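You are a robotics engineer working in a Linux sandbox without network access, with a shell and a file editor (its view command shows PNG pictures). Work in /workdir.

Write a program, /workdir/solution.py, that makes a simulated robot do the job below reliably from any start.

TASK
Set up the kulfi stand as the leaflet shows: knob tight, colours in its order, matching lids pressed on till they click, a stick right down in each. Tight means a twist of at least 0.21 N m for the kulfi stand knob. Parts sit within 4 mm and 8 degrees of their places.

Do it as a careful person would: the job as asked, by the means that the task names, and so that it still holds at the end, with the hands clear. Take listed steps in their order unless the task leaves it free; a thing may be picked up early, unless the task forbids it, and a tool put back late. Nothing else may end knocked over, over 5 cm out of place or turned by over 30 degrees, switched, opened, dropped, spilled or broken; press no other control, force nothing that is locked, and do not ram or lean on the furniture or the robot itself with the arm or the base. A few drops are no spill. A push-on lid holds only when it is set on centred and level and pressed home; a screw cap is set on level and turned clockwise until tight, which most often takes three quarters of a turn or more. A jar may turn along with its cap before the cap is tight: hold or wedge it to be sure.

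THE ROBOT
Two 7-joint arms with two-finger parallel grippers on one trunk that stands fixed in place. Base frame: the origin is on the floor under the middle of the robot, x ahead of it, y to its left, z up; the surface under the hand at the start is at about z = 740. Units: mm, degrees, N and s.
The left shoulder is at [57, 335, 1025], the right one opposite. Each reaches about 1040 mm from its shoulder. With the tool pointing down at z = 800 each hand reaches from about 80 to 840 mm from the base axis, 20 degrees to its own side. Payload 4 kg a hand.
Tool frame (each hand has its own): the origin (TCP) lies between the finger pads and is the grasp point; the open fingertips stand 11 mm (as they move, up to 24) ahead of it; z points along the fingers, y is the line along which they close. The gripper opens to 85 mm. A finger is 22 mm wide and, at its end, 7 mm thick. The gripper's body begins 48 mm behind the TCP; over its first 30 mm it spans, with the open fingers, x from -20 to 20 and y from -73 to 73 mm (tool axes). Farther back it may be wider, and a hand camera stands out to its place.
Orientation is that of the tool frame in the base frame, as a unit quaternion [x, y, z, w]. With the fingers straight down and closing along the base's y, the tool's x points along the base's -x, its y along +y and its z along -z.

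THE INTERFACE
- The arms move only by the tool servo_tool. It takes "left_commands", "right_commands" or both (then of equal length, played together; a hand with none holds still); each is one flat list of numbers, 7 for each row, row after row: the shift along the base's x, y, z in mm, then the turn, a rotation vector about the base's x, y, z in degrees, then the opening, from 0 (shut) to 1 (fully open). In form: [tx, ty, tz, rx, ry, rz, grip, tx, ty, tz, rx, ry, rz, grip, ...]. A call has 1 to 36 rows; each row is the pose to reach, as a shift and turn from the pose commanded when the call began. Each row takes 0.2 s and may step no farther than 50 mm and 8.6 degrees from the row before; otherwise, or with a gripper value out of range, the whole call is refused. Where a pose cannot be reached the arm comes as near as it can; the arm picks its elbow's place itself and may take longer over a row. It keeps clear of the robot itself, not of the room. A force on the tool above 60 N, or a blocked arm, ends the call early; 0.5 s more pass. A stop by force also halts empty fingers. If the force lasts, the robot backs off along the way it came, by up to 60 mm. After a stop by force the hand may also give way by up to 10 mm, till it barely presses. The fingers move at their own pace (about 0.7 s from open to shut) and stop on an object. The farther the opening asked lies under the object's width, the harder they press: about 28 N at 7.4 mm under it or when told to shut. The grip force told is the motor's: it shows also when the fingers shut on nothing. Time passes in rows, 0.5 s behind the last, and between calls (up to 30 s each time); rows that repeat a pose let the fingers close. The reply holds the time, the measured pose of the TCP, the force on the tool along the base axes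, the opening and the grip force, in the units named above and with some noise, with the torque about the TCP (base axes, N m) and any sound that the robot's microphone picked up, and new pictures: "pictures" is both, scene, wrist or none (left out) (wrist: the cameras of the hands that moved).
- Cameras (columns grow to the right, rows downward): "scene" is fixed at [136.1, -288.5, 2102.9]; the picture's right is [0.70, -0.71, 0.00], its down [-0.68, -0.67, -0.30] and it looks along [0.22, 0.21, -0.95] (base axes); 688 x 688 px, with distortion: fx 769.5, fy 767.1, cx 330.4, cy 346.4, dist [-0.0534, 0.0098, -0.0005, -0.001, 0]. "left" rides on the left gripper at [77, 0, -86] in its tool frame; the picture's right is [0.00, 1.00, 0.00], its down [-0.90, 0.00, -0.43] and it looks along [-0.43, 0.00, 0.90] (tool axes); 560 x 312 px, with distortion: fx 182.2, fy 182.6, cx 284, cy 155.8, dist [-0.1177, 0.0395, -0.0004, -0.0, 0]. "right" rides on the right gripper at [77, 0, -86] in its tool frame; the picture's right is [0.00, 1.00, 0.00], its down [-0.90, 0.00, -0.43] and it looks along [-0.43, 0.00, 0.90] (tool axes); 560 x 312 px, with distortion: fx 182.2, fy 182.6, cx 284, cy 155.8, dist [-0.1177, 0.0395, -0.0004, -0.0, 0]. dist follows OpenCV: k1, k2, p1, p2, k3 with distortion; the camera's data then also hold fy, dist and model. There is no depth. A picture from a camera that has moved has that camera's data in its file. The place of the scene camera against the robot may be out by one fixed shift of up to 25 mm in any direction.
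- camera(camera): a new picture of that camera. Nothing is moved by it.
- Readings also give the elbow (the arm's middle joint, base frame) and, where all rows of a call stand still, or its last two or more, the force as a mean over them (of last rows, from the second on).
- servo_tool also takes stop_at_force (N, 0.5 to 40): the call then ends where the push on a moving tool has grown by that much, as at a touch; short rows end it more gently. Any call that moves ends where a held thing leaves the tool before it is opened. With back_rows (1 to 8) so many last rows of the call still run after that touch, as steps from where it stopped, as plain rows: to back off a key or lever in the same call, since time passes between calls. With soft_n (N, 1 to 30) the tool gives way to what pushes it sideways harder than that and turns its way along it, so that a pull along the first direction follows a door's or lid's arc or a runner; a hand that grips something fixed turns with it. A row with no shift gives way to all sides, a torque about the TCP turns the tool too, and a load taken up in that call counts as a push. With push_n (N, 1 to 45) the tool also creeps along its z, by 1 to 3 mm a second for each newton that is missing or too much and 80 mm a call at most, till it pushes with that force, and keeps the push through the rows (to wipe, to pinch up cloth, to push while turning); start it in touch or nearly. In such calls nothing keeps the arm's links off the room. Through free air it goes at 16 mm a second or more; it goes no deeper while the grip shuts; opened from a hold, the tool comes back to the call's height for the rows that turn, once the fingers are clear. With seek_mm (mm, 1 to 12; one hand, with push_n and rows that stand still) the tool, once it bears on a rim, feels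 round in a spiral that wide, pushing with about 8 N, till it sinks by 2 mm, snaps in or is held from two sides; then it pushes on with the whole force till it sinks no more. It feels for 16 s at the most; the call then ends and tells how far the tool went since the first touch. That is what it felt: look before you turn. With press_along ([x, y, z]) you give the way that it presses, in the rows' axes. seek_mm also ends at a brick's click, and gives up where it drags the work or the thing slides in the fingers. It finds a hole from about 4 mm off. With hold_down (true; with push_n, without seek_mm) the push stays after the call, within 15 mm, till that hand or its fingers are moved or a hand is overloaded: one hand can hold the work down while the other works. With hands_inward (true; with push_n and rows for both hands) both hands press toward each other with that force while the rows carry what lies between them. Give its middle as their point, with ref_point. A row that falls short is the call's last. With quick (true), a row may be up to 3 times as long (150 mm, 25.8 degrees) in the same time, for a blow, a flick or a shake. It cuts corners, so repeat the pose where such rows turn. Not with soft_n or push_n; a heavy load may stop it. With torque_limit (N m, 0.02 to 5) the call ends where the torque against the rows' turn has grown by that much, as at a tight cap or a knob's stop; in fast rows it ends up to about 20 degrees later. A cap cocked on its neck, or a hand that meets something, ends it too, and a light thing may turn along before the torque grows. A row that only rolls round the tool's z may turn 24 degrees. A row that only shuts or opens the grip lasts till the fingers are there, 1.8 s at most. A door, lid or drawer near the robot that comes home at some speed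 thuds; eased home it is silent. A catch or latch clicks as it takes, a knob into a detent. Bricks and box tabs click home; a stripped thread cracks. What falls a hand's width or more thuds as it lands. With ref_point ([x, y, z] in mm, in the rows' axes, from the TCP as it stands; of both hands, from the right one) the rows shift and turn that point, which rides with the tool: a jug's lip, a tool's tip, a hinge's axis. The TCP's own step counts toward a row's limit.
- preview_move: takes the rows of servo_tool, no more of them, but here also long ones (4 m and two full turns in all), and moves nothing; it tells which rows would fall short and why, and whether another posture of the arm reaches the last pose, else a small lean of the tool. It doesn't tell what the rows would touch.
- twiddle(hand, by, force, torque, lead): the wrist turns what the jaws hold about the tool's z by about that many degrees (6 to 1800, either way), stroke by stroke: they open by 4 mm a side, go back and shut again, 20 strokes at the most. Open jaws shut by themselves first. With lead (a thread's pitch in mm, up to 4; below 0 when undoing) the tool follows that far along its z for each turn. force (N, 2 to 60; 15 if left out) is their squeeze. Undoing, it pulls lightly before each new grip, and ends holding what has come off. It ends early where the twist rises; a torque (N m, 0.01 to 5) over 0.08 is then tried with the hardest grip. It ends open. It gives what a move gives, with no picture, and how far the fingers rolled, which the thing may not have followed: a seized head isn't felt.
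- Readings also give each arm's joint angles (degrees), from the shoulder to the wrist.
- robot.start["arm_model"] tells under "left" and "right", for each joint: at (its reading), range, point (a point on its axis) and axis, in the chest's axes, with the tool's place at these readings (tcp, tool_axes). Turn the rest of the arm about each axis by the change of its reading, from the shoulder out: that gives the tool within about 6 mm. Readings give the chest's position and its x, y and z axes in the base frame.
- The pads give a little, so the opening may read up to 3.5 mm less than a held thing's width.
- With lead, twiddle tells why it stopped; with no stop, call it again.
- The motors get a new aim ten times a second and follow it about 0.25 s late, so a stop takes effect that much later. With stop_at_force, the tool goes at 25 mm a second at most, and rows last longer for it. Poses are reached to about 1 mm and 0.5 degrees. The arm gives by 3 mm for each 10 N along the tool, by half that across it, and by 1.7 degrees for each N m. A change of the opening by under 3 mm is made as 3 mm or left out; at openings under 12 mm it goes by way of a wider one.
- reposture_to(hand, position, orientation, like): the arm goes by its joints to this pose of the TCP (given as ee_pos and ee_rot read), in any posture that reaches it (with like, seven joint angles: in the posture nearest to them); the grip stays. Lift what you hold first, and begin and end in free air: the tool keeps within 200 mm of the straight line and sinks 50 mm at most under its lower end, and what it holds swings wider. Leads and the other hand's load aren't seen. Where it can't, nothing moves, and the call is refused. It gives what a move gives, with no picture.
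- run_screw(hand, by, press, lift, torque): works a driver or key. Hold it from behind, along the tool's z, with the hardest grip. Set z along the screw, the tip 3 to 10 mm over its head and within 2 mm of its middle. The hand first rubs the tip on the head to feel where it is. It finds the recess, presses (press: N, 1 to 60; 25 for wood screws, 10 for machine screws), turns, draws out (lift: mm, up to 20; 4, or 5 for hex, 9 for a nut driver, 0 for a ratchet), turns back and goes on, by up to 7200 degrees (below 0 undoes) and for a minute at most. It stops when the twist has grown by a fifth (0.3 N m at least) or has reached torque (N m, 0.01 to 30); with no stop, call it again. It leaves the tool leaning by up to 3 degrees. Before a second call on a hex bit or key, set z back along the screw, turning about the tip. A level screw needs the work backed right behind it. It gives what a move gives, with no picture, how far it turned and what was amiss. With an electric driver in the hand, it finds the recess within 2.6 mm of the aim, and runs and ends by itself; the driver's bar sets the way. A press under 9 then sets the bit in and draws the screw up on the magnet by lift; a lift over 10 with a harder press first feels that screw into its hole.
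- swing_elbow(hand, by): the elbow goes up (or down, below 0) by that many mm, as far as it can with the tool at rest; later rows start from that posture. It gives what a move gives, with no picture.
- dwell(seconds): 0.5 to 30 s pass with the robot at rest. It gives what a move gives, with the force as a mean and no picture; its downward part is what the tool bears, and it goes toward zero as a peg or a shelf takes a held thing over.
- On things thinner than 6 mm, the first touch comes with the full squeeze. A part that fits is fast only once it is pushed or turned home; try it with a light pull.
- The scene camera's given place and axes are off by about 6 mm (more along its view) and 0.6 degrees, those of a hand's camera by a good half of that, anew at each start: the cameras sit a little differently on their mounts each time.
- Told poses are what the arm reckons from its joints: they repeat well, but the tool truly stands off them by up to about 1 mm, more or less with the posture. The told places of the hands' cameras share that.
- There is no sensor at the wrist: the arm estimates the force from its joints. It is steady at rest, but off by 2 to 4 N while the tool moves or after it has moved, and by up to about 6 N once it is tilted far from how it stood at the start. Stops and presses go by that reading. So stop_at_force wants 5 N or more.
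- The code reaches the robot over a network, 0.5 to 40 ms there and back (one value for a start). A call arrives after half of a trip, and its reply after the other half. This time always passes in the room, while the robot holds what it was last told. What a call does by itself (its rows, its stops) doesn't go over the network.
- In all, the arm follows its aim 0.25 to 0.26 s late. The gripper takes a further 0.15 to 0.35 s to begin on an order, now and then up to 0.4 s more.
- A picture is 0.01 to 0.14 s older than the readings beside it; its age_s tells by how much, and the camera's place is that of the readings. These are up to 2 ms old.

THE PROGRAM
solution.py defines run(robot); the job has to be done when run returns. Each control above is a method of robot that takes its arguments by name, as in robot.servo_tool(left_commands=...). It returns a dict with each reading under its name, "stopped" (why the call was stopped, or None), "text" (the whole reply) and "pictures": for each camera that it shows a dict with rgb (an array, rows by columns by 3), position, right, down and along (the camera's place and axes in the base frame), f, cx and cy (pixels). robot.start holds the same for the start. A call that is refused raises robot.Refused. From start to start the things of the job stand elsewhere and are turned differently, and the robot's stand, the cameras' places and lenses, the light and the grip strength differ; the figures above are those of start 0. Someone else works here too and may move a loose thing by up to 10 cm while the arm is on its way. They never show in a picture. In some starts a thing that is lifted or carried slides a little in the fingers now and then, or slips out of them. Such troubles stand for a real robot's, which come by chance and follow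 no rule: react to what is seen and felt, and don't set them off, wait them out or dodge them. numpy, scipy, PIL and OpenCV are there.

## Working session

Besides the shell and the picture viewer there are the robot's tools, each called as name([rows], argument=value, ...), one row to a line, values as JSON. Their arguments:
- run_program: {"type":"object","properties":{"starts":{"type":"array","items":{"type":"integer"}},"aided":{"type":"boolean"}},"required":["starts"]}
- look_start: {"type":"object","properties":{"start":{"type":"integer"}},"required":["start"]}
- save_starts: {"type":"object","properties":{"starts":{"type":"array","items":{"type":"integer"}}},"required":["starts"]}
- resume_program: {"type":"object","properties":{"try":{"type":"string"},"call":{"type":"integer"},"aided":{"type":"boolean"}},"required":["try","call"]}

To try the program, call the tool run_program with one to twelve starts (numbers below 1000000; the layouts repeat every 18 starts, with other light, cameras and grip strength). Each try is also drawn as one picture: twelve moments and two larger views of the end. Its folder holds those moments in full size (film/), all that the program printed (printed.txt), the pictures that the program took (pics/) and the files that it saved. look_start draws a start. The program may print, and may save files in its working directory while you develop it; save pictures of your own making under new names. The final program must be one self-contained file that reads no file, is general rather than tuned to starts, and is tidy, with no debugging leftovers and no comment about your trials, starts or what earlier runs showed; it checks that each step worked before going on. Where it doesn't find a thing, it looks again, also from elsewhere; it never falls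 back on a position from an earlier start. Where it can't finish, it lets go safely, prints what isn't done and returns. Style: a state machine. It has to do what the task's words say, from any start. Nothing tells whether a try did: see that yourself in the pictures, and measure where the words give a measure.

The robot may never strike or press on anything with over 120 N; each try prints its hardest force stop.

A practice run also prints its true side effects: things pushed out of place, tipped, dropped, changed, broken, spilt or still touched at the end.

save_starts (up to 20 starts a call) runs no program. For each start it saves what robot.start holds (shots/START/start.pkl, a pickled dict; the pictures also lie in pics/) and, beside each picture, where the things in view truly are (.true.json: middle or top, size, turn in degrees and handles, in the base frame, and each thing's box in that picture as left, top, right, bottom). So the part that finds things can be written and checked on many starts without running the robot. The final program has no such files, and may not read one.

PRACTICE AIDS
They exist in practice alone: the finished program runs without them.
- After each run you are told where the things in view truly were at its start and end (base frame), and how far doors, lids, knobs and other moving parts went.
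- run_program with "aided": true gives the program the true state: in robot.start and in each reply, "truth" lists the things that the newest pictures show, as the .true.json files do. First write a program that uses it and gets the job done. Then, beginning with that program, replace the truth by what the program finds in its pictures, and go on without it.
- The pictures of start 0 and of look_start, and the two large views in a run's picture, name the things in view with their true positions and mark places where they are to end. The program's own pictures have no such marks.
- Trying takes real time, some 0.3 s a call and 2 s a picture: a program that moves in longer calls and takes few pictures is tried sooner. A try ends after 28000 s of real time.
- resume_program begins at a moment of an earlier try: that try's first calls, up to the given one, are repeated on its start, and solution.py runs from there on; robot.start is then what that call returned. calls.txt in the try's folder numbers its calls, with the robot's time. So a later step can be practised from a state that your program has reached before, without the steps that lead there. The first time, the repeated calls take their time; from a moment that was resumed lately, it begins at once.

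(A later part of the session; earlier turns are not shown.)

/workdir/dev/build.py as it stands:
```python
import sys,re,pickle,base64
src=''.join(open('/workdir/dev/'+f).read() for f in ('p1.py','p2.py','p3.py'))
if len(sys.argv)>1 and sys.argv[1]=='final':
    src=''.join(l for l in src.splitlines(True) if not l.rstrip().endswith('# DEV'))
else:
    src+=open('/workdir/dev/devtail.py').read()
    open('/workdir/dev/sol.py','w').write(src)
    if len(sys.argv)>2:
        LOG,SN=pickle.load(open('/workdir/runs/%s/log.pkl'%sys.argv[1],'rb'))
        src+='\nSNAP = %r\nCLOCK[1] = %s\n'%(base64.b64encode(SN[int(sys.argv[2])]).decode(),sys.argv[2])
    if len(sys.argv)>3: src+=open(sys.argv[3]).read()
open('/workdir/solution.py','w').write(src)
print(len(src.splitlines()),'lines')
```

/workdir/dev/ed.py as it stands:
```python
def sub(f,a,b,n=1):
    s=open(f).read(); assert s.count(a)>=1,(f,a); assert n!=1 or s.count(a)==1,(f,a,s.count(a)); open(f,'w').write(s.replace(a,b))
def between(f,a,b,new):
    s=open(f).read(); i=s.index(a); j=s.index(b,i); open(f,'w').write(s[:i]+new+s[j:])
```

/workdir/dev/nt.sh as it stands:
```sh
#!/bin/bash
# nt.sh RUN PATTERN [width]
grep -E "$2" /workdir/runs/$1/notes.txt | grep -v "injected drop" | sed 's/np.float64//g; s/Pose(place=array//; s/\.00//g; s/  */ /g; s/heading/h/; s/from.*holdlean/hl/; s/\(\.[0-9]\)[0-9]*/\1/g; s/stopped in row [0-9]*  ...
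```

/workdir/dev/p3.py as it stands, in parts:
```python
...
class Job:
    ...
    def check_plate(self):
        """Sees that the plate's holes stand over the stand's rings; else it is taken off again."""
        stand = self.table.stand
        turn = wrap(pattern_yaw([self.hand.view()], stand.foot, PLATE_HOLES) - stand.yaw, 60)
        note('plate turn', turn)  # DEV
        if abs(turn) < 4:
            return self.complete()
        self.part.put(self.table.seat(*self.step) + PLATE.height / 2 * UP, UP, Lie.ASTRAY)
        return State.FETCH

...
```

run_program(starts=[93,94,95,96,97,98,99,100,101,102,103,104], aided=false)

```text
start 93: the program ran to its end; ended at 859 s after 562 calls; force stops 0; side effects: none; picture: runs/035_start93/film.png
truly, at the start (base frame, mm): kulfi stand middle [512.0, -76.0, 780.0], turned -92.0 degrees; holed kulfi plate middle [566.0, 153.0, 748.0], turned -75.0 degrees; filled kulfi mould middle [355.0, 80.0, 782.0], turned -106.0 degrees; kulfi stick middle [617.0, -269.0, 813.0], turned -86.0 degrees; filled kulfi mould middle [314.0, -60.0, 782.0], turned 16.0 degrees; kulfi stick middle [621.0, -309.0, 813.0], turned -86.0 degrees; filled kulfi mould middle [473.0, 308.0, 782.0], turned 93.0 degrees; kulfi stick middle [623.0, -349.0, 813.0], turned -86.0 degrees; filled kulfi mould middle [406.0, 164.0, 782.0], turned 86.0 degrees; kulfi stick middle [628.0, -389.0, 813.0], turned -86.0 degrees; filled kulfi mould middle [360.0, 285.0, 782.0], turned 90.0 degrees; kulfi stick middle [631.0, -429.0, 813.0], turned -86.0 degrees; filled kulfi mould middle [339.0, 181.0, 782.0], turned 96.0 degrees; kulfi stick middle [632.0, -468.0, 813.0], turned -86.0 degrees; kulfi stand knob middle [380.0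, -175.0, 753.0], turned 11.0 degrees; kulfi mould lid middle [412.0, -453.0, 749.0], turned -14.0 degrees
truly, at the end (base frame, mm): kulfi stand middle [516.0, -81.0, 780.0], turned -97.0 degrees; holed kulfi plate middle [516.0, -81.0, 800.0], turned -97.0 degrees; filled kulfi mould middle [508.0, -142.0, 790.0], turned -80.0 degrees; kulfi stick middle [572.0, -57.0, 829.0], turned -113.0 degrees; filled kulfi mould middle [565.0, -119.0, 790.0], turned 34.0 degrees; kulfi stick middle [523.0, -20.0, 829.0], turned -84.0 degrees; filled kulfi mould middle [459.0, -106.0, 790.0], turned 84.0 degrees; kulfi stick middle [565.0, -119.0, 829.0], turned -85.0 degrees; filled kulfi mould middle [523.0, -20.0, 790.0], turned 70.0 degrees; kulfi stick middle [467.0, -44.0, 829.0], turned -57.0 degrees; filled kulfi mould middle [467.0, -44.0, 790.0], turned 152.0 degrees; kulfi stick middle [507.0, -142.0, 829.0], turned -86.0 degrees; filled kulfi mould middle [573.0, -57.0, 790.0], turned 130.0 degrees; kulfi stick middle [459.0, -106.0, 829.0], turned -85.0 degrees; kulfi stand knob middle [516.0, -81.0, 821.0], turned -24.0 degrees; kulfi mould lid middle [508.0, -142.0, 833.0], turned 6.0 degrees
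251 the knob is tight at 0.51 N m
505 PLACE: the lid slipped out of the fingers
859 the kulfi stand is set up

start 94: the program ran to its end; ended at 809 s after 543 calls; force stops 0; side effects: none; picture: runs/035_start94/film.png
truly, at the start (base frame, mm): kulfi stand middle [566.0, 57.0, 780.0], turned -84.0 degrees; holed kulfi plate middle [716.0, 323.0, 748.0], turned -38.0 degrees; filled kulfi mould middle [456.0, 209.0, 782.0], turned -80.0 degrees; kulfi stick middle [742.0, -158.0, 813.0], turned -122.0 degrees; filled kulfi mould middle [444.0, 273.0, 782.0], turned 86.0 degrees; kulfi stick middle [721.0, -193.0, 813.0], turned -122.0 degrees; filled kulfi mould middle [358.0, 373.0, 782.0], turned 147.0 degrees; kulfi stick middle [699.0, -225.0, 813.0], turned -122.0 degrees; filled kulfi mould middle [434.0, 417.0, 782.0], turned 85.0 degrees; kulfi stick middle [679.0, -261.0, 813.0], turned -122.0 degrees; filled kulfi mould middle [476.0, 346.0, 782.0], turned -22.0 degrees; kulfi stick middle [657.0, -294.0, 813.0], turned -122.0 degrees; filled kulfi mould middle [352.0, 41.0, 782.0], turned 93.0 degrees; kulfi stick middle [635.0, -327.0, 813.0], turned -122.0 degrees; kulfi stand knob middle [385.0, 101.0, 753.0], turned -20.0 degrees; kulfi mould lid middle [396.0, -304.0, 749.0], turned -110.0 degrees
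truly, at the end (base frame, mm): kulfi stand middle [570.0, 57.0, 780.0], turned -92.0 degrees; holed kulfi plate middle [569.0, 57.0, 800.0], turned -32.0 degrees; filled kulfi mould middle [567.0, -5.0, 790.0], turned -79.0 degrees; kulfi stick middle [624.0, 87.0, 829.0], turned -122.0 degrees; filled kulfi mould middle [622.0, 25.0, 790.0], turned 114.0 degrees; kulfi stick middle [571.0, 119.0, 829.0], turned -123.0 degrees; filled kulfi mould middle [515.0, 29.0, 790.0], turned 77.0 degrees; kulfi stick middle [621.0, 24.0, 829.0], turned -121.0 degrees; filled kulfi mould middle [572.0, 119.0, 790.0], turned 75.0 degrees; kulfi stick middle [516.0, 90.0, 829.0], turned -120.0 degrees; filled kulfi mould middle [517.0, 90.0, 790.0], turned -20.0 degrees; kulfi stick middle [566.0, -5.0, 829.0], turned -119.0 degrees; filled kulfi mould middle [624.0, 87.0, 790.0], turned 112.0 degrees; kulfi stick middle [514.0, 29.0, 829.0], turned -121.0 degrees; kulfi stand knob middle [570.0, 57.0, 821.0], turned -38.0 degrees; kulfi mould lid middle [567.0, -5.0, 833.0], turned -106.0 degrees
268 the knob is tight at 0.64 N m
809 the kulfi stand is set up

start 95: the program ran to its end; ended at 985 s after 650 calls; force stops 0; side effects: none; picture: runs/035_start95/film.png
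truly, at the start (base frame, mm): kulfi stand middle [446.0, 80.0, 780.0], turned -91.0 degrees; holed kulfi plate middle [568.0, 344.0, 748.0], turned 172.0 degrees; filled kulfi mould middle [321.0, 328.0, 782.0], turned 3.0 degrees; kulfi stick middle [599.0, -1.0, 813.0], turned -81.0 degrees; filled kulfi mould middle [397.0, 469.0, 782.0], turned 118.0 degrees; kulfi stick middle [607.0, -40.0, 813.0], turned -81.0 degrees; filled kulfi mould middle [389.0, 353.0, 782.0], turned 88.0 degrees; kulfi stick middle [611.0, -80.0, 813.0], turned -81.0 degrees; filled kulfi mould middle [246.0, 327.0, 782.0], turned -90.0 degrees; kulfi stick middle [619.0, -120.0, 813.0], turned -81.0 degrees; filled kulfi mould middle [380.0, 241.0, 782.0], turned -56.0 degrees; kulfi stick middle [625.0, -159.0, 813.0], turned -81.0 degrees; filled kulfi mould middle [273.0, 188.0, 782.0], turned -136.0 degrees; kulfi stick middle [630.0, -198.0, 813.0], turned -81.0 degrees; kulfi stand knob middle [264.0, 117.0, 753.0], turned 157.0 degrees; kulfi mould lid middle [301.0, -274.0, 749.0], turned 122.0 degrees
truly, at the end (base frame, mm): kulfi stand middle [448.0, 79.0, 780.0], turned -91.0 degrees; holed kulfi plate middle [448.0, 79.0, 800.0], turned -151.0 degrees; filled kulfi mould middle [446.0, 17.0, 790.0], turned 1.0 degrees; kulfi stick middle [502.0, 109.0, 829.0], turned -84.0 degrees; filled kulfi mould middle [394.0, 111.0, 790.0], turned 49.0 degrees; kulfi stick middle [448.0, 141.0, 829.0], turned -85.0 degrees; filled kulfi mould middle [393.0, 49.0, 790.0], turned -93.0 degrees; kulfi stick middle [500.0, 47.0, 829.0], turned -86.0 degrees; filled kulfi mould middle [449.0, 141.0, 790.0], turned -92.0 degrees; kulfi stick middle [394.0, 111.0, 829.0], turned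 -92.0 degrees; filled kulfi mould middle [501.0, 47.0, 790.0], turned -58.0 degrees; kulfi stick middle [447.0, 17.0, 829.0], turned -82.0 degrees; kulfi stick middle [394.0, 49.0, 829.0], turned -81.0 degrees; kulfi stand knob middle [448.0, 79.0, 821.0], turned 126.0 degrees; kulfi mould lid middle [446.0, 17.0, 833.0], turned 106.0 degrees; kulfi mould lid middle [501.0, 47.0, 833.0], turned -28.0 degrees
242 the knob is tight at 0.52 N m
329 PLACE: the mould slipped out of the fingers
817 FETCH: the stick slipped out of the fingers
985 the kulfi stand is set up

start 96: the program ran to its end; ended at 761 s after 525 calls; force stops 0; side effects: none; picture: runs/035_start96/film.png
truly, at the start (base frame, mm): kulfi stand middle [563.0, -74.0, 780.0], turned -94.0 degrees; holed kulfi plate middle [613.0, 226.0, 748.0], turned -136.0 degrees; filled kulfi mould middle [355.0, -76.0, 782.0], turned -96.0 degrees; kulfi stick middle [675.0, -219.0, 813.0], turned -74.0 degrees; filled kulfi mould middle [398.0, 149.0, 782.0], turned 69.0 degrees; kulfi stick middle [688.0, -258.0, 813.0], turned -74.0 degrees; filled kulfi mould middle [378.0, 235.0, 782.0], turned -11.0 degrees; kulfi stick middle [697.0, -296.0, 813.0], turned -74.0 degrees; filled kulfi mould middle [444.0, 217.0, 782.0], turned -90.0 degrees; kulfi stick middle [710.0, -335.0, 813.0], turned -74.0 degrees; filled kulfi mould middle [415.0, 51.0, 782.0], turned -109.0 degrees; kulfi stick middle [720.0, -374.0, 813.0], turned -74.0 degrees; filled kulfi mould middle [569.0, 59.0, 782.0], turned -89.0 degrees; kulfi stick middle [729.0, -412.0, 813.0], turned -74.0 degrees; kulfi stand knob middle [421.0, -93.0, 753.0], turned -143.0 degrees; kulfi mould lid middle [398.0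, -400.0, 749.0], turned 105.0 degrees
truly, at the end (base frame, mm): kulfi stand middle [564.0, -73.0, 780.0], turned -91.0 degrees; holed kulfi plate middle [565.0, -73.0, 800.0], turned -151.0 degrees; filled kulfi mould middle [564.0, -136.0, 790.0], turned -97.0 degrees; kulfi stick middle [619.0, -43.0, 829.0], turned -61.0 degrees; kulfi stick middle [617.0, -106.0, 829.0], turned -73.0 degrees; filled kulfi mould middle [511.0, -104.0, 790.0], turned -21.0 degrees; kulfi stick middle [566.0, -11.0, 829.0], turned -74.0 degrees; filled kulfi mould middle [566.0, -12.0, 790.0], turned -133.0 degrees; kulfi stick middle [563.0, -136.0, 829.0], turned -73.0 degrees; filled kulfi mould middle [617.0, -106.0, 790.0], turned -100.0 degrees; kulfi stick middle [512.0, -41.0, 829.0], turned -74.0 degrees; filled kulfi mould middle [619.0, -44.0, 790.0], turned -90.0 degrees; kulfi stick middle [510.0, -104.0, 829.0], turned -77.0 degrees; kulfi stand knob middle [564.0, -73.0, 821.0], turned -167.0 degrees; kulfi mould lid middle [564.0, -136.0, 833.0], turned 115.0 degrees; kulfi mould lid middle [512.0, -41.0, 833.0], turned 149.0 degrees
239 the knob is tight at 0.64 N m
761 the kulfi stand is set up

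start 97: the program ran to its end; ended at 784 s after 541 calls; force stops 0; side effects: none; picture: runs/035_start97/film.png
truly, at the start (base frame, mm): kulfi stand middle [625.0, 29.0, 780.0], turned -91.0 degrees; holed kulfi plate middle [698.0, 335.0, 748.0], turned 84.0 degrees; filled kulfi mould middle [408.0, 106.0, 782.0], turned 22.0 degrees; kulfi stick middle [697.0, -132.0, 813.0], turned -61.0 degrees; filled kulfi mould middle [563.0, 414.0, 782.0], turned -180.0 degrees; kulfi stick middle [718.0, -167.0, 813.0], turned -61.0 degrees; filled kulfi mould middle [431.0, 184.0, 782.0], turned -113.0 degrees; kulfi stick middle [736.0, -202.0, 813.0], turned -61.0 degrees; filled kulfi mould middle [431.0, 341.0, 782.0], turned 163.0 degrees; kulfi stick middle [757.0, -237.0, 813.0], turned -61.0 degrees; filled kulfi mould middle [439.0, 269.0, 782.0], turned 39.0 degrees; kulfi stick middle [776.0, -271.0, 813.0], turned -61.0 degrees; filled kulfi mould middle [573.0, 170.0, 782.0], turned -83.0 degrees; kulfi stick middle [794.0, -307.0, 813.0], turned -61.0 degrees; kulfi stand knob middle [420.0, -4.0, 753.0], turned 107.0 degrees; kulfi mould lid middle [485.0, -274.0, 749.0], turned -58.0 degrees
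truly, at the end (base frame, mm): kulfi stand middle [627.0, 28.0, 780.0], turned -101.0 degrees; holed kulfi plate middle [627.0, 28.0, 800.0], turned 79.0 degrees; filled kulfi mould middle [614.0, -33.0, 791.0], turned 32.0 degrees; kulfi stick middle [687.0, 48.0, 829.0], turned -49.0 degrees; filled kulfi mould middle [581.0, 69.0, 790.0], turned -141.0 degrees; kulfi stick middle [638.0, 88.0, 829.0], turned -47.0 degrees; filled kulfi mould middle [568.0, 7.0, 790.0], turned -165.0 degrees; kulfi stick middle [674.0, -14.0, 829.0], turned -59.0 degrees; filled kulfi mould middle [639.0, 88.0, 790.0], turned 161.0 degrees; kulfi stick middle [581.0, 69.0, 829.0], turned -61.0 degrees; filled kulfi mould middle [674.0, -14.0, 790.0], turned 16.0 degrees; kulfi stick middle [614.0, -33.0, 829.0], turned -57.0 degrees; filled kulfi mould middle [686.0, 48.0, 790.0], turned -85.0 degrees; kulfi stick middle [567.0, 7.0, 829.0], turned -62.0 degrees; kulfi stand knob middle [627.0, 28.0, 821.0], turned 66.0 degrees; kulfi mould lid middle [614.0, -33.0, 833.0], turned -80.0 degrees
230 the knob is tight at 0.39 N m
784 the kulfi stand is set up

start 98: the program ran to its end; ended at 922 s after 613 calls; force stops 0; side effects: none; picture: runs/035_start98/film.png
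truly, at the start (base frame, mm): kulfi stand middle [620.0, -20.0, 780.0], turned -90.0 degrees; holed kulfi plate middle [701.0, 201.0, 748.0], turned -100.0 degrees; filled kulfi mould middle [462.0, 66.0, 782.0], turned -111.0 degrees; kulfi stick middle [727.0, -224.0, 813.0], turned -100.0 degrees; filled kulfi mould middle [440.0, 377.0, 782.0], turned -133.0 degrees; kulfi stick middle [722.0, -264.0, 813.0], turned -100.0 degrees; filled kulfi mould middle [468.0, 263.0, 782.0], turned 5.0 degrees; kulfi stick middle [714.0, -303.0, 813.0], turned -100.0 degrees; filled kulfi mould middle [555.0, 401.0, 782.0], turned -20.0 degrees; kulfi stick middle [709.0, -343.0, 813.0], turned -100.0 degrees; filled kulfi mould middle [473.0, -18.0, 782.0], turned 103.0 degrees; kulfi stick middle [702.0, -382.0, 813.0], turned -100.0 degrees; filled kulfi mould middle [446.0, 187.0, 782.0], turned 82.0 degrees; kulfi stick middle [694.0, -421.0, 813.0], turned -100.0 degrees; kulfi stand knob middle [407.0, -31.0, 753.0], turned -86.0 degrees; kulfi mould lid middle [423.0, -366.0, 749.0], turned 15.0 degrees
truly, at the end (base frame, mm): kulfi stand middle [622.0, -18.0, 780.0], turned -95.0 degrees; holed kulfi plate middle [622.0, -18.0, 800.0], turned -95.0 degrees; filled kulfi mould middle [617.0, -80.0, 790.0], turned -112.0 degrees; kulfi stick middle [678.0, 10.0, 829.0], turned -92.0 degrees; kulfi stick middle [626.0, 44.0, 829.0], turned -83.0 degrees; filled kulfi mould middle [567.0, -45.0, 790.0], turned 4.0 degrees; kulfi stick middle [672.0, -54.0, 829.0], turned -104.0 degrees; filled kulfi mould middle [627.0, 44.0, 790.0], turned -71.0 degrees; kulfi stick middle [571.0, 17.0, 829.0], turned -104.0 degrees; filled kulfi mould middle [673.0, -53.0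, 790.0], turned 75.0 degrees; kulfi stick middle [617.0, -80.0, 829.0], turned -108.0 degrees; filled kulfi mould middle [678.0, 9.0, 790.0], turned 71.0 degrees; kulfi stick middle [567.0, -45.0, 829.0], turned -99.0 degrees; kulfi stand knob middle [622.0, -18.0, 821.0], turned -120.0 degrees; kulfi mould lid middle [617.0, -80.0, 833.0], turned 14.0 degrees; kulfi mould lid middle [673.0, -53.0, 833.0], turned 129.0 degrees
239 the knob is tight at 0.42 N m
410 FETCH: the lid slipped out of the fingers
780 FETCH: the stick slipped out of the fingers
922 the kulfi stand is set up

start 99: the program ran to its end; ended at 774 s after 524 calls; force stops 0; side effects: none; picture: runs/035_start99/film.png
truly, at the start (base frame, mm): kulfi stand middle [542.0, -34.0, 780.0], turned -82.0 degrees; holed kulfi plate middle [613.0, 256.0, 748.0], turned -86.0 degrees; filled kulfi mould middle [381.0, -57.0, 782.0], turned -129.0 degrees; kulfi stick middle [607.0, -203.0, 813.0], turned -79.0 degrees; filled kulfi mould middle [415.0, 114.0, 782.0], turned -22.0 degrees; kulfi stick middle [617.0, -243.0, 813.0], turned -79.0 degrees; filled kulfi mould middle [433.0, 187.0, 782.0], turned 27.0 degrees; kulfi stick middle [623.0, -282.0, 813.0], turned -79.0 degrees; filled kulfi mould middle [324.0, 99.0, 782.0], turned -40.0 degrees; kulfi stick middle [633.0, -321.0, 813.0], turned -79.0 degrees; filled kulfi mould middle [342.0, 219.0, 782.0], turned -24.0 degrees; kulfi stick middle [640.0, -360.0, 813.0], turned -79.0 degrees; filled kulfi mould middle [337.0, 312.0, 782.0], turned 170.0 degrees; kulfi stick middle [647.0, -399.0, 813.0], turned -79.0 degrees; kulfi stand knob middle [343.0, -144.0, 753.0], turned -52.0 degrees; kulfi mould lid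 middle [501.0, -453.0, 749.0], turned -127.0 degrees
truly, at the end (base frame, mm): kulfi stand middle [545.0, -35.0, 780.0], turned -88.0 degrees; holed kulfi plate middle [545.0, -35.0, 800.0], turned -88.0 degrees; filled kulfi mould middle [548.0, -97.0, 790.0], turned -128.0 degrees; kulfi stick middle [597.0, -2.0, 829.0], turned -79.0 degrees; filled kulfi mould middle [600.0, -63.0, 790.0], turned -14.0 degrees; kulfi stick middle [600.0, -63.0, 829.0], turned -79.0 degrees; filled kulfi mould middle [597.0, -2.0, 790.0], turned 24.0 degrees; kulfi stick middle [543.0, 27.0, 829.0], turned -78.0 degrees; filled kulfi mould middle [543.0, 28.0, 790.0], turned -30.0 degrees; kulfi stick middle [548.0, -96.0, 829.0], turned -78.0 degrees; filled kulfi mould middle [491.0, -6.0, 790.0], turned -14.0 degrees; kulfi stick middle [491.0, -7.0, 829.0], turned -76.0 degrees; filled kulfi mould middle [493.0, -68.0, 790.0], turned 107.0 degrees; kulfi stick middle [494.0, -68.0, 829.0], turned -78.0 degrees; kulfi stand knob middle [545.0, -35.0, 821.0], turned -87.0 degrees; kulfi mould lid middle [548.0, -97.0, 833.0], turned -105.0 degrees
236 the knob is tight at 0.42 N m
774 the kulfi stand is set up

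start 100: the program ran to its end; ended at 813 s after 550 calls; force stops 0; side effects: none; picture: runs/035_start100/film.png
truly, at the start (base frame, mm): kulfi stand middle [562.0, -52.0, 780.0], turned -89.0 degrees; holed kulfi plate middle [675.0, 164.0, 748.0], turned -92.0 degrees; filled kulfi mould middle [354.0, 19.0, 782.0], turned -90.0 degrees; kulfi stick middle [643.0, -259.0, 813.0], turned -81.0 degrees; filled kulfi mould middle [502.0, 134.0, 782.0], turned -103.0 degrees; kulfi stick middle [651.0, -298.0, 813.0], turned -81.0 degrees; filled kulfi mould middle [488.0, 240.0, 782.0], turned 144.0 degrees; kulfi stick middle [656.0, -338.0, 813.0], turned -81.0 degrees; filled kulfi mould middle [462.0, 318.0, 782.0], turned -13.0 degrees; kulfi stick middle [664.0, -377.0, 813.0], turned -81.0 degrees; filled kulfi mould middle [397.0, -94.0, 782.0], turned -116.0 degrees; kulfi stick middle [670.0, -417.0, 813.0], turned -81.0 degrees; filled kulfi mould middle [431.0, 148.0, 782.0], turned 30.0 degrees; kulfi stick middle [675.0, -456.0, 813.0], turned -81.0 degrees; kulfi stand knob middle [420.0, 9.0, 753.0], turned -14.0 degrees; kulfi mould lid middle [384.0, -388.0, 749.0], turned 53.0 degrees
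truly, at the end (base frame, mm): kulfi stand middle [564.0, -52.0, 780.0], turned -93.0 degrees; holed kulfi plate middle [564.0, -52.0, 800.0], turned -93.0 degrees; filled kulfi mould middle [560.0, -114.0, 790.0], turned -59.0 degrees; kulfi stick middle [618.0, -23.0, 829.0], turned -81.0 degrees; filled kulfi mould middle [511.0, -18.0, 790.0], turned -133.0 degrees; kulfi stick middle [567.0, 10.0, 829.0], turned -77.0 degrees; filled kulfi mould middle [508.0, -80.0, 790.0], turned 88.0 degrees; kulfi stick middle [616.0, -86.0, 829.0], turned -74.0 degrees; filled kulfi mould middle [568.0, 10.0, 790.0], turned -13.0 degrees; kulfi stick middle [512.0, -18.0, 829.0], turned -75.0 degrees; filled kulfi mould middle [616.0, -86.0, 790.0], turned -107.0 degrees; kulfi stick middle [561.0, -114.0, 829.0], turned -75.0 degrees; filled kulfi mould middle [619.0, -24.0, 790.0], turned 39.0 degrees; kulfi stick middle [508.0, -80.0, 829.0], turned -81.0 degrees; kulfi stand knob middle [564.0, -52.0, 821.0], turned -49.0 degrees; kulfi mould lid middle [560.0, -114.0, 833.0], turned 55.0 degrees
242 the knob is tight at 0.55 N m
813 the kulfi stand is set up

start 101: the program ran to its end; ended at 1036 s after 703 calls; force stops 0; side effects: none; picture: runs/035_start101/film.png
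truly, at the start (base frame, mm): kulfi stand middle [570.0, 80.0, 780.0], turned -90.0 degrees; holed kulfi plate middle [679.0, 380.0, 748.0], turned -179.0 degrees; filled kulfi mould middle [411.0, 130.0, 782.0], turned 71.0 degrees; kulfi stick middle [669.0, -95.0, 813.0], turned -83.0 degrees; filled kulfi mould middle [515.0, 327.0, 782.0], turned -106.0 degrees; kulfi stick middle [675.0, -135.0, 813.0], turned -83.0 degrees; filled kulfi mould middle [378.0, 465.0, 782.0], turned 24.0 degrees; kulfi stick middle [678.0, -175.0, 813.0], turned -83.0 degrees; filled kulfi mould middle [443.0, 392.0, 782.0], turned -72.0 degrees; kulfi stick middle [685.0, -215.0, 813.0], turned -83.0 degrees; filled kulfi mould middle [328.0, 288.0, 782.0], turned -56.0 degrees; kulfi stick middle [689.0, -255.0, 813.0], turned -83.0 degrees; filled kulfi mould middle [528.0, 237.0, 782.0], turned -95.0 degrees; kulfi stick middle [692.0, -294.0, 813.0], turned -83.0 degrees; kulfi stand knob middle [413.0, 38.0, 753.0], turned 121.0 degrees; kulfi mould lid middle [395.0, -249.0, 749.0], turned -170.0 degrees
truly, at the end (base frame, mm): kulfi stand middle [572.0, 80.0, 780.0], turned -91.0 degrees; holed kulfi plate middle [572.0, 80.0, 800.0], turned 149.0 degrees; filled kulfi mould middle [571.0, 19.0, 790.0], turned 62.0 degrees; kulfi stick middle [625.0, 111.0, 829.0], turned -64.0 degrees; filled kulfi mould middle [626.0, 49.0, 790.0], turned 70.0 degrees; kulfi stick middle [572.0, 142.0, 829.0], turned -54.0 degrees; filled kulfi mould middle [517.0, 50.0, 790.0], turned -55.0 degrees; kulfi stick middle [625.0, 49.0, 829.0], turned -74.0 degrees; filled kulfi mould middle [572.0, 142.0, 790.0], turned -82.0 degrees; kulfi stick middle [519.0, 112.0, 829.0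], turned -98.0 degrees; filled kulfi mould middle [519.0, 112.0, 790.0], turned -54.0 degrees; kulfi stick middle [571.0, 18.0, 829.0], turned -87.0 degrees; filled kulfi mould middle [625.0, 111.0, 790.0], turned -92.0 degrees; kulfi stick middle [517.0, 50.0, 829.0], turned -81.0 degrees; kulfi stand knob middle [572.0, 80.0, 821.0], turned 88.0 degrees; kulfi mould lid middle [571.0, 19.0, 834.0], turned -75.0 degrees
238 the knob is tight at 0.47 N m
299 PLACE: the mould slipped out of the fingers
364 FETCH: the mould slipped out of the fingers
858 FETCH: the stick slipped out of the fingers
1036 the kulfi stand is set up

start 102: the program ran to its end; ended at 794 s after 539 calls; force stops 0; side effects: none; picture: runs/035_start102/film.png
truly, at the start (base frame, mm): kulfi stand middle [516.0, -41.0, 780.0], turned -95.0 degrees; holed kulfi plate middle [565.0, 188.0, 748.0], turned 22.0 degrees; filled kulfi mould middle [337.0, 40.0, 782.0], turned -45.0 degrees; kulfi stick middle [559.0, -284.0, 813.0], turned -59.0 degrees; filled kulfi mould middle [373.0, 145.0, 782.0], turned -32.0 degrees; kulfi stick middle [582.0, -318.0, 813.0], turned -59.0 degrees; filled kulfi mould middle [389.0, 248.0, 782.0], turned 122.0 degrees; kulfi stick middle [601.0, -352.0, 813.0], turned -59.0 degrees; filled kulfi mould middle [434.0, 360.0, 782.0], turned 129.0 degrees; kulfi stick middle [623.0, -386.0, 813.0], turned -59.0 degrees; filled kulfi mould middle [313.0, 287.0, 782.0], turned 167.0 degrees; kulfi stick middle [644.0, -420.0, 813.0], turned -59.0 degrees; filled kulfi mould middle [282.0, -48.0, 782.0], turned 145.0 degrees; kulfi stick middle [663.0, -455.0, 813.0], turned -59.0 degrees; kulfi stand knob middle [355.0, -24.0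, 753.0], turned 94.0 degrees; kulfi mould lid middle [345.0, -408.0, 749.0], turned 173.0 degrees
truly, at the end (base frame, mm): kulfi stand middle [519.0, -41.0, 780.0], turned -94.0 degrees; holed kulfi plate middle [519.0, -41.0, 800.0], turned 26.0 degrees; filled kulfi mould middle [515.0, -103.0, 790.0], turned -32.0 degrees; kulfi stick middle [575.0, -14.0, 829.0], turned -54.0 degrees; filled kulfi mould middle [570.0, -76.0, 790.0], turned -53.0 degrees; kulfi stick middle [523.0, 21.0, 829.0], turned -55.0 degrees; filled kulfi mould middle [464.0, -68.0, 790.0], turned 123.0 degrees; kulfi stick middle [569.0, -76.0, 829.0], turned -56.0 degrees; filled kulfi mould middle [523.0, 21.0, 790.0], turned 89.0 degrees; kulfi stick middle [467.0, -7.0, 829.0], turned -54.0 degrees; filled kulfi mould middle [467.0, -7.0, 790.0], turned -131.0 degrees; kulfi stick middle [515.0, -103.0, 829.0], turned -54.0 degrees; filled kulfi mould middle [575.0, -14.0, 790.0], turned -164.0 degrees; kulfi stick middle [464.0, -68.0, 829.0], turned -58.0 degrees; kulfi stand knob middle [519.0, -41.0, 821.0], turned 65.0 degrees; kulfi mould lid middle [515.0, -103.0, 833.0], turned 174.0 degrees
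227 the knob is tight at 0.47 N m
794 the kulfi stand is set up

start 103: the program ran to its end; ended at 1025 s after 677 calls; force stops 0; side effects: none; picture: runs/035_start103/film.png
truly, at the start (base frame, mm): kulfi stand middle [513.0, -24.0, 780.0], turned -85.0 degrees; holed kulfi plate middle [584.0, 240.0, 748.0], turned 150.0 degrees; filled kulfi mould middle [343.0, 129.0, 782.0], turned -165.0 degrees; kulfi stick middle [636.0, -231.0, 813.0], turned -121.0 degrees; filled kulfi mould middle [666.0, 60.0, 782.0], turned -131.0 degrees; kulfi stick middle [617.0, -267.0, 813.0], turned -121.0 degrees; filled kulfi mould middle [337.0, 49.0, 782.0], turned 13.0 degrees; kulfi stick middle [595.0, -300.0, 813.0], turned -121.0 degrees; filled kulfi mould middle [364.0, 291.0, 782.0], turned -81.0 degrees; kulfi stick middle [575.0, -335.0, 813.0], turned -121.0 degrees; filled kulfi mould middle [418.0, 164.0, 782.0], turned 53.0 degrees; kulfi stick middle [554.0, -369.0, 813.0], turned -121.0 degrees; filled kulfi mould middle [496.0, 404.0, 782.0], turned 96.0 degrees; kulfi stick middle [532.0, -402.0, 813.0], turned -121.0 degrees; kulfi stand knob middle [375.0, -125.0, 753.0], turned -109.0 degrees; kulfi mould lid middle [450.0, -411.0, 749.0], turned -115.0 degrees
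truly, at the end (base frame, mm): kulfi stand middle [515.0, -25.0, 780.0], turned -90.0 degrees; holed kulfi plate middle [515.0, -25.0, 800.0], turned 150.0 degrees; filled kulfi mould middle [515.0, -87.0, 790.0], turned -166.0 degrees; kulfi stick middle [569.0, 5.0, 829.0], turned -112.0 degrees; filled kulfi mould middle [462.0, 7.0, 790.0], turned -127.0 degrees; kulfi stick middle [515.0, 37.0, 829.0], turned -121.0 degrees; filled kulfi mould middle [569.0, 6.0, 790.0], turned 41.0 degrees; kulfi stick middle [568.0, -56.0, 829.0], turned -123.0 degrees; filled kulfi mould middle [515.0, 37.0, 790.0], turned 155.0 degrees; kulfi stick middle [461.0, 6.0, 829.0], turned -122.0 degrees; filled kulfi mould middle [568.0, -56.0, 790.0], turned 68.0 degrees; kulfi stick middle [515.0, -87.0, 829.0], turned -122.0 degrees; filled kulfi mould middle [461.0, -56.0, 790.0], turned 30.0 degrees; kulfi stick middle [461.0, -56.0, 829.0], turned -121.0 degrees; kulfi stand knob middle [515.0, -25.0, 821.0], turned -145.0 degrees; kulfi mould lid middle [515.0, -87.0, 834.0], turned -80.0 degrees
327 the knob is tight at 0.39 N m
455 FETCH: the mould slipped out of the fingers
1025 the kulfi stand is set up

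start 104: the program ran to its end; ended at 1070 s after 723 calls; force stops 0; side effects: none; picture: runs/035_start104/film.png
truly, at the start (base frame, mm): kulfi stand middle [607.0, 42.0, 780.0], turned -86.0 degrees; holed kulfi plate middle [669.0, 316.0, 748.0], turned -16.0 degrees; filled kulfi mould middle [418.0, 128.0, 782.0], turned -128.0 degrees; kulfi stick middle [738.0, -142.0, 813.0], turned -105.0 degrees; filled kulfi mould middle [433.0, 211.0, 782.0], turned -66.0 degrees; kulfi stick middle [729.0, -181.0, 813.0], turned -105.0 degrees; filled kulfi mould middle [477.0, 372.0, 782.0], turned -85.0 degrees; kulfi stick middle [718.0, -219.0, 813.0], turned -105.0 degrees; filled kulfi mould middle [392.0, 377.0, 782.0], turned -113.0 degrees; kulfi stick middle [709.0, -259.0, 813.0], turned -105.0 degrees; filled kulfi mould middle [476.0, 296.0, 782.0], turned -21.0 degrees; kulfi stick middle [699.0, -297.0, 813.0], turned -105.0 degrees; filled kulfi mould middle [368.0, 220.0, 782.0], turned 95.0 degrees; kulfi stick middle [687.0, -335.0, 813.0], turned -105.0 degrees; kulfi stand knob middle [457.0, -29.0, 753.0], turned 38.0 degrees; kulfi mould lid middle [419.0, -272.0, 749.0], turned -52.0 degrees
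truly, at the end (base frame, mm): kulfi stand middle [612.0, 43.0, 780.0], turned -88.0 degrees; holed kulfi plate middle [612.0, 43.0, 800.0], turned -27.0 degrees; filled kulfi mould middle [615.0, -19.0, 790.0], turned -128.0 degrees; kulfi stick middle [666.0, 77.0, 829.0], turned -66.0 degrees; filled kulfi mould middle [667.0, 14.0, 790.0], turned -44.0 degrees; kulfi stick middle [609.0, 104.0, 829.0], turned -65.0 degrees; filled kulfi mould middle [665.0, 77.0, 790.0], turned -108.0 degrees; kulfi stick middle [667.0, 14.0, 829.0], turned -76.0 degrees; filled kulfi mould middle [610.0, 104.0, 790.0], turned -119.0 degrees; kulfi stick middle [557.0, 72.0, 829.0], turned -99.0 degrees; filled kulfi mould middle [557.0, 71.0, 790.0], turned 53.0 degrees; kulfi stick middle [616.0, -19.0, 829.0], turned -123.0 degrees; filled kulfi mould middle [560.0, 9.0, 790.0], turned 87.0 degrees; kulfi stick middle [560.0, 9.0, 829.0], turned -122.0 degrees; kulfi stand knob middle [612.0, 43.0, 821.0], turned 10.0 degrees; kulfi mould lid middle [615.0, -19.0, 833.0], turned 25.0 degrees
228 the knob is tight at 0.34 N m
335 PLACE: the mould slipped out of the fingers
880 FETCH: the stick slipped out of the fingers
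964 FETCH: the stick slipped out of the fingers
1070 the kulfi stand is set up
```

```bash
cd /workdir/runs; grep -l "leant" 035*/notes.txt; grep -h "  ! " 035*/notes.txt | sed 's/^.*! //; s/[-0-9.]\+/N/g' | sort | uniq -c | sort -rn | head; grep -c swing_elbow 035*/calls.txt | tr '\n' ' '; cd ../dev; ./nt.sh 035_start103 "STATE|plan|PRINT" 110 | sed -n 4,24p; python chk.py /tmp/out.png 035_start93,516,-81 035_start95,448,79 035_start98,622,-18 035_start101,572,80 035_start103,515,-25 035_start104,612,43
```

```text
     72 {'heard': 'snap'}
      3 {'heard': 'thud'}
      2 {'the right tool went since the first touch': [N, N, N]}
      2 {'the left tool went since the first touch': [N, N, N]}
035_start100/calls.txt:0 035_start101/calls.txt:3 035_start102/calls.txt:0 035_start103/calls.txt:0 035_start104/calls.txt:1 035_start93/calls.txt:0 035_start94/calls.txt:1 035_start95/calls.txt:0 035_start96/calls.txt:0 035_start97/calls.txt:0 035_start98/calls.txt:0 035_start99/calls.txt:0  54.2 #27 STATE FETCH 0 MB 320 cpu 5.7
 54.2 #28 plan plate light READY to None cost 1.4 left lean 0 h -10 hl 0
 70.8 #36 STATE PLACE 0 MB 320 cpu 6.0
 82.5 #46 STATE CHECK_PLATE 0 MB 320 cpu 6.2
 82.5 #47 STATE FETCH 0 MB 320 cpu 6.2
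 82.5 #48 plan plate light ASTRAY to ASIDE cost -7.5 left lean 0 h -40 hl 0
 103.1 #53 STATE SET_ASIDE 0 MB 320 cpu 17.0
 118.8 #61 STATE SURVEY 0 MB 320 cpu 17.1
 135.0 #74 STATE HUNT 0 MB 320 cpu 17.9
 153.7 #85 STATE FETCH 0 MB 320 cpu 22.6
 153.7 #86 plan plate light READY to None cost 2.0 left lean 10 h 10 hl 10
 165.3 #94 STATE PLACE 0 MB 320 cpu 22.8
 177.1 #104 STATE CHECK_PLATE 0 MB 320 cpu 23.0
 177.1 #105 STATE FETCH 1 MB 320 cpu 23.0
 177.1 #106 plan knob dark READY to None cost 0.8 left lean 0 h -60 hl 0
 188.1 #114 STATE PLACE 1 MB 320 cpu 23.2
 198.4 #124 STATE TIGHTEN 1 MB 320 cpu 23.4
 326.6 #176 PRINT the knob is tight at 0.3 N m
 328.0 #177 STATE FETCH 2 MB 320 cpu 23.5
 328.0 #178 plan mould pink READY to 0 cost 1.1 left lean 0 h -50 hl 0
 341.4 #184 STATE PLACE 2 MB 320 cpu 25.0
```

View /tmp/out.png

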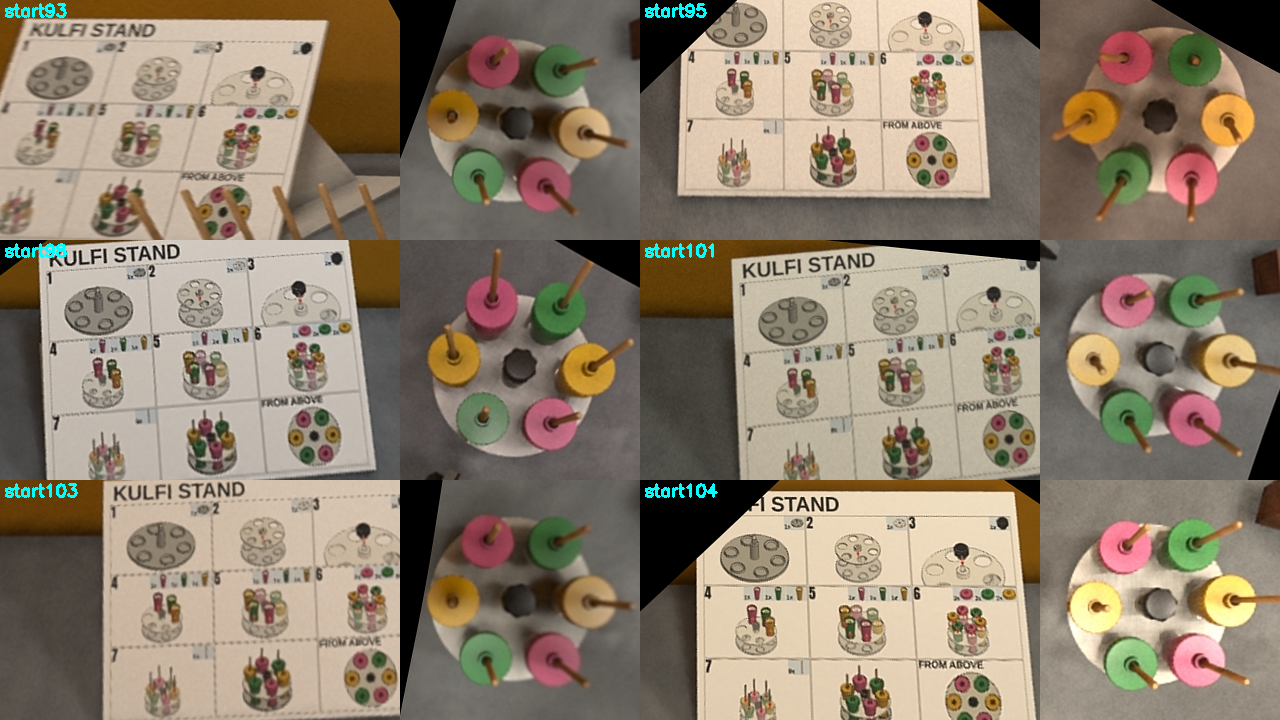

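```bash
cd /workdir/dev; awk '$1>54 && $1<83' ../runs/035_start103/notes.txt | cut -c1-170; awk '$1>165 && $1<178' ../runs/035_start103/notes.txt | cut -c1-170;  grep -h "plate yaw\|plate turn\|plate off" ../runs/035*/notes.txt | cut -c1-80 | head -14
```

```text
  54.2 #27 calibrate left 1.00 0.36 [512.74 -24.52 739.97] [-5.46  0.8   3.65 -0.31  0.17 -0.27]
  54.2 #27 leaflet Counter({('pink', 'green', 'yellow', 'pink', 'green', 'yellow'): 1})
  54.2 #27 rack 0.77 [0. 0. 0.] 0.00
  54.2 #27 stock plate light [(1.0, [584.0, 237.0])]
  54.2 #27 stock mould pink [(0.92, [497.0, 405.0]), (0.75, [337.0, 50.0])]
  54.2 #27 stock mould green [(0.8, [668.0, 60.0]), (0.7, [418.0, 164.0])]
  54.2 #27 stock mould yellow [(0.92, [364.0, 293.0]), (0.9, [343.0, 129.0])]
  54.2 #27 stock lid pink [(0.9, [447.0, -242.0]), (0.85, [323.0, -216.0])]
  54.2 #27 stock lid green [(0.91, [359.0, -335.0]), (0.8, [333.0, -48.0])]
  54.2 #27 stock lid yellow [(0.94, [478.0, -160.0]), (0.92, [451.0, -413.0])]
  54.2 #27 stock knob dark [(0.84, [376.0, -125.0])]
  54.2 #27 STATE HUNT 0 MB 320 cpu 5.78
  54.2 #27 STATE FETCH 0 MB 320 cpu 5.79
  54.2 #28 plan plate light READY to None cost 1.40 left lean 0 heading -10.00 from [583.74 237.   740.  ] holdlean 0.00
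  62.3 #30 locate plate light 8 match 1.00 sup 0.99 g 0.61 moved [0.08 2.03 0.  ] at [583.82 239.03 740.  ]
  63.7 #32 locate plate light 8 match 1.00 sup 1.00 g 1.11 moved [-0.22 -0.03  0.  ] at [583.6 239.  740. ]
  66.8 #34 grasp left -0.36 err [ 0.6   0.1  -0.36]
  68.7 #35 shut 29.20 32.7 [ 0.5   0.2  -0.26]
  68.7 #35 lift [ 0.    0.   98.37]
  70.8 #36 STATE PLACE 0 MB 320 cpu 6.04
  72.8 #39 hold plate 0.00 sups [0.9, 0.48, 0.87, 0.64] g 0.15 shift [ 0.48  0.51 -1.74] tilt [-0.16 -0.45 -0.  ] w 29.20
  72.8 #39 stand 1.00 0.46 [ 0.41 -1.82  0.  ] [513.15 -26.35 740.  ]
  72.8 #39 stand yaw 35.62
  76.2 #42 hold plate 1.50 sups [1.0, 1.0, 1.0, 1.0] g 0.01 shift [-0.17  0.26 -0.13] tilt [ 0.13 -0.01 -0.  ] w 28.80
  80.0 #44 set down plate left 1.84 err [-0.22 -0.34] F [-0.4  1.6  1.7] True
  82.5 #46 STATE CHECK_PLATE 0 MB 320 cpu 6.26
  82.5 #47 plate turn 4.05
  82.5 #47 STATE FETCH 0 MB 320 cpu 6.28
  82.5 #48 plan plate light ASTRAY to ASIDE cost -7.58 left lean 0 heading -40.00 from [512.74 -24.52 792.  ] holdlean 0.00
 165.3 #94 STATE PLACE 0 MB 320 cpu 22.87
 167.5 #97 hold plate 0.00 sups [0.89, 0.0, 0.89, 0.36] g 0.19 shift [ 2.5   0.37 -1.28] tilt [-0.26  0.22 -0.  ] w 25.60
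 167.5 #97 stand 1.00 0.48 [ 0.1  -1.57  0.  ] [513.07 -26.09 740.  ]
 167.5 #97 stand yaw 35.22
 170.9 #100 hold plate 1.50 sups [1.0, 1.0, 1.0, 1.0] g 0.02 shift [ 0.25  0.17 -0.14] tilt [-0.06 -0.07  0.  ] w 25.60
 174.6 #102 set down plate left 1.69 err [-0.49 -0.13] F [0.2 1.3 1.5] True
 177.1 #104 STATE CHECK_PLATE 0 MB 320 cpu 23.07
 177.1 #105 plate turn 0.31
 177.1 #105 STATE FETCH 1 MB 320 cpu 23.09
 177.1 #106 plan knob dark READY to None cost 0.88 left lean 0 heading -60.00 from [ 374.74 -124.    740.  ] holdlean 0.00
  82.1 #47 plate turn 0.06
  87.5 #55 plate turn 0.42
  80.9 #47 plate turn 0.16
  82.5 #47 plate turn 4.05
 177.1 #105 plate turn 0.31
  81.6 #47 plate turn 0.24
  81.6 #47 plate turn -0.42
 105.8 #60 plate turn -0.16
  84.4 #47 plate turn 0.35
  81.3 #47 plate turn -0.16
  82.6 #47 plate turn -0.15
  83.2 #47 plate turn -0.05
  81.8 #47 plate turn 0.44
```

```bash
cd /workdir/dev; mkdir -p old/v29; cp p?.py old/v29/; python build.py final; cp ../solution.py old/final_c.py; grep -n -i "DEV\|note(\|open(\|pickle\|truth\|start [0-9]" ../solution.py | head; awk 'length>120' ../solution.py | wc -l; sed -n 1,40p ../solution.py; wc -l ../solution.py
```

```text
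2007 lines
0
"""Sets up the kulfi stand as its leaflet shows.

A state machine runs through the leaflet's steps: plate, knob, moulds, lids, sticks. Each part is
found afresh just before it is taken, is measured in the fingers, and is checked once it is set.
A part that goes missing is hunted for, and one that lies askew is set upright before it is used.
Lengths are in mm, angles in degrees, forces in N, torques in N m.
"""
import contextlib
import copy
import itertools
import math
from collections import Counter
from dataclasses import dataclass, replace
from enum import Enum, auto

import cv2
import numpy as np
from scipy.spatial.transform import Rotation

# ---------------------------------------------------------------------------------------------
# The parts


@dataclass(frozen=True)
class Kind:
    name: str
    profile: tuple      # circles (height over the foot, radius) that span the shape
    width: float = 0    # between the pads
    pinch: float = 0    # height over the foot at which the pads take it
    bite: float = 0     # how far the fingertips reach past that height
    lean: float = 0     # how far the hand may lean with it
    entry: float = 0    # height of its foot over the table where it may first touch the stand
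    seat: float = 0     # the same once it is set
    slack: float = 0    # how far over that height it may be felt to stop
    push: float = 0     # the force with which it is pressed before the fingers let go
    rests: tuple = ()   # tilts at which it may be let go on the table, each with a cost
    insets: tuple = ()  # how much nearer to its foot it may be taken when it lies astray, each with a cost
    boss: tuple = ()    # a further circle, which stands out from its top
    marks: tuple = ()   # rings (height, radius, side they show to, look, weight) that tell top from bottom

2007 ../solution.py
```

```bash
cd /workdir/runs; grep "plate turn" 0*/notes.txt | awk '{v=$NF; if (v<0) v=-v; if (v>0.9) print}' | cut -c1-80; grep -h "plate turn" 0*/notes.txt | wc -l; grep -h "set down" 035*/notes.txt | awk '{print $5, $7}' | sort -k1,1 -k2,2n | awk '{a[$1]=a[$1]" "$2} END{for(k in a){n=split(a[k],b," "); print k,n,b[1],b[2],b[int(n/2)],b[n-3],b[n-2],b[n-1],b[n]}}'; grep "PRINT\|out of reach" 035*/notes.txt | grep -v "tight\|set up\|slipped" | cut -c1-150 | head
```

```text
022_start32/notes.txt:  86.0 #46 plate turn 2.60
022_start37/notes.txt:  85.3 #46 plate turn -6.83
035_start103/notes.txt:  82.5 #47 plate turn 4.05
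88
lid 72 0.75 1.40 2.27 3.55 4.50 4.79 5.74
plate 13 -0.26 0.58 1.17 1.69 1.71 1.84 1.95
mould 72 -1.79 -1.34 -0.14 0.77 0.83 0.86 1.32
knob 12 0.10 0.20 0.50 0.60 0.70 1.90 5.70
stick 72 -5.72 -4.01 -0.05 0.30 0.33 0.70 0.73
```

```bash
cd /workdir/dev; python - <<'E'
from ed import *
sub('p3.py','if abs(turn) < 4:','if abs(turn) < 2.5:')
E
cp p?.py old/v29/; python build.py final; cp ../solution.py old/final_c.py; python -c "
import sys; sys.path.insert(0,'/workdir'); import solution; print(solution.run)"; rm -rf /workdir/__pycache__
```

```text
2007 lines
<function run at 0x7f3047d3bd80>
```

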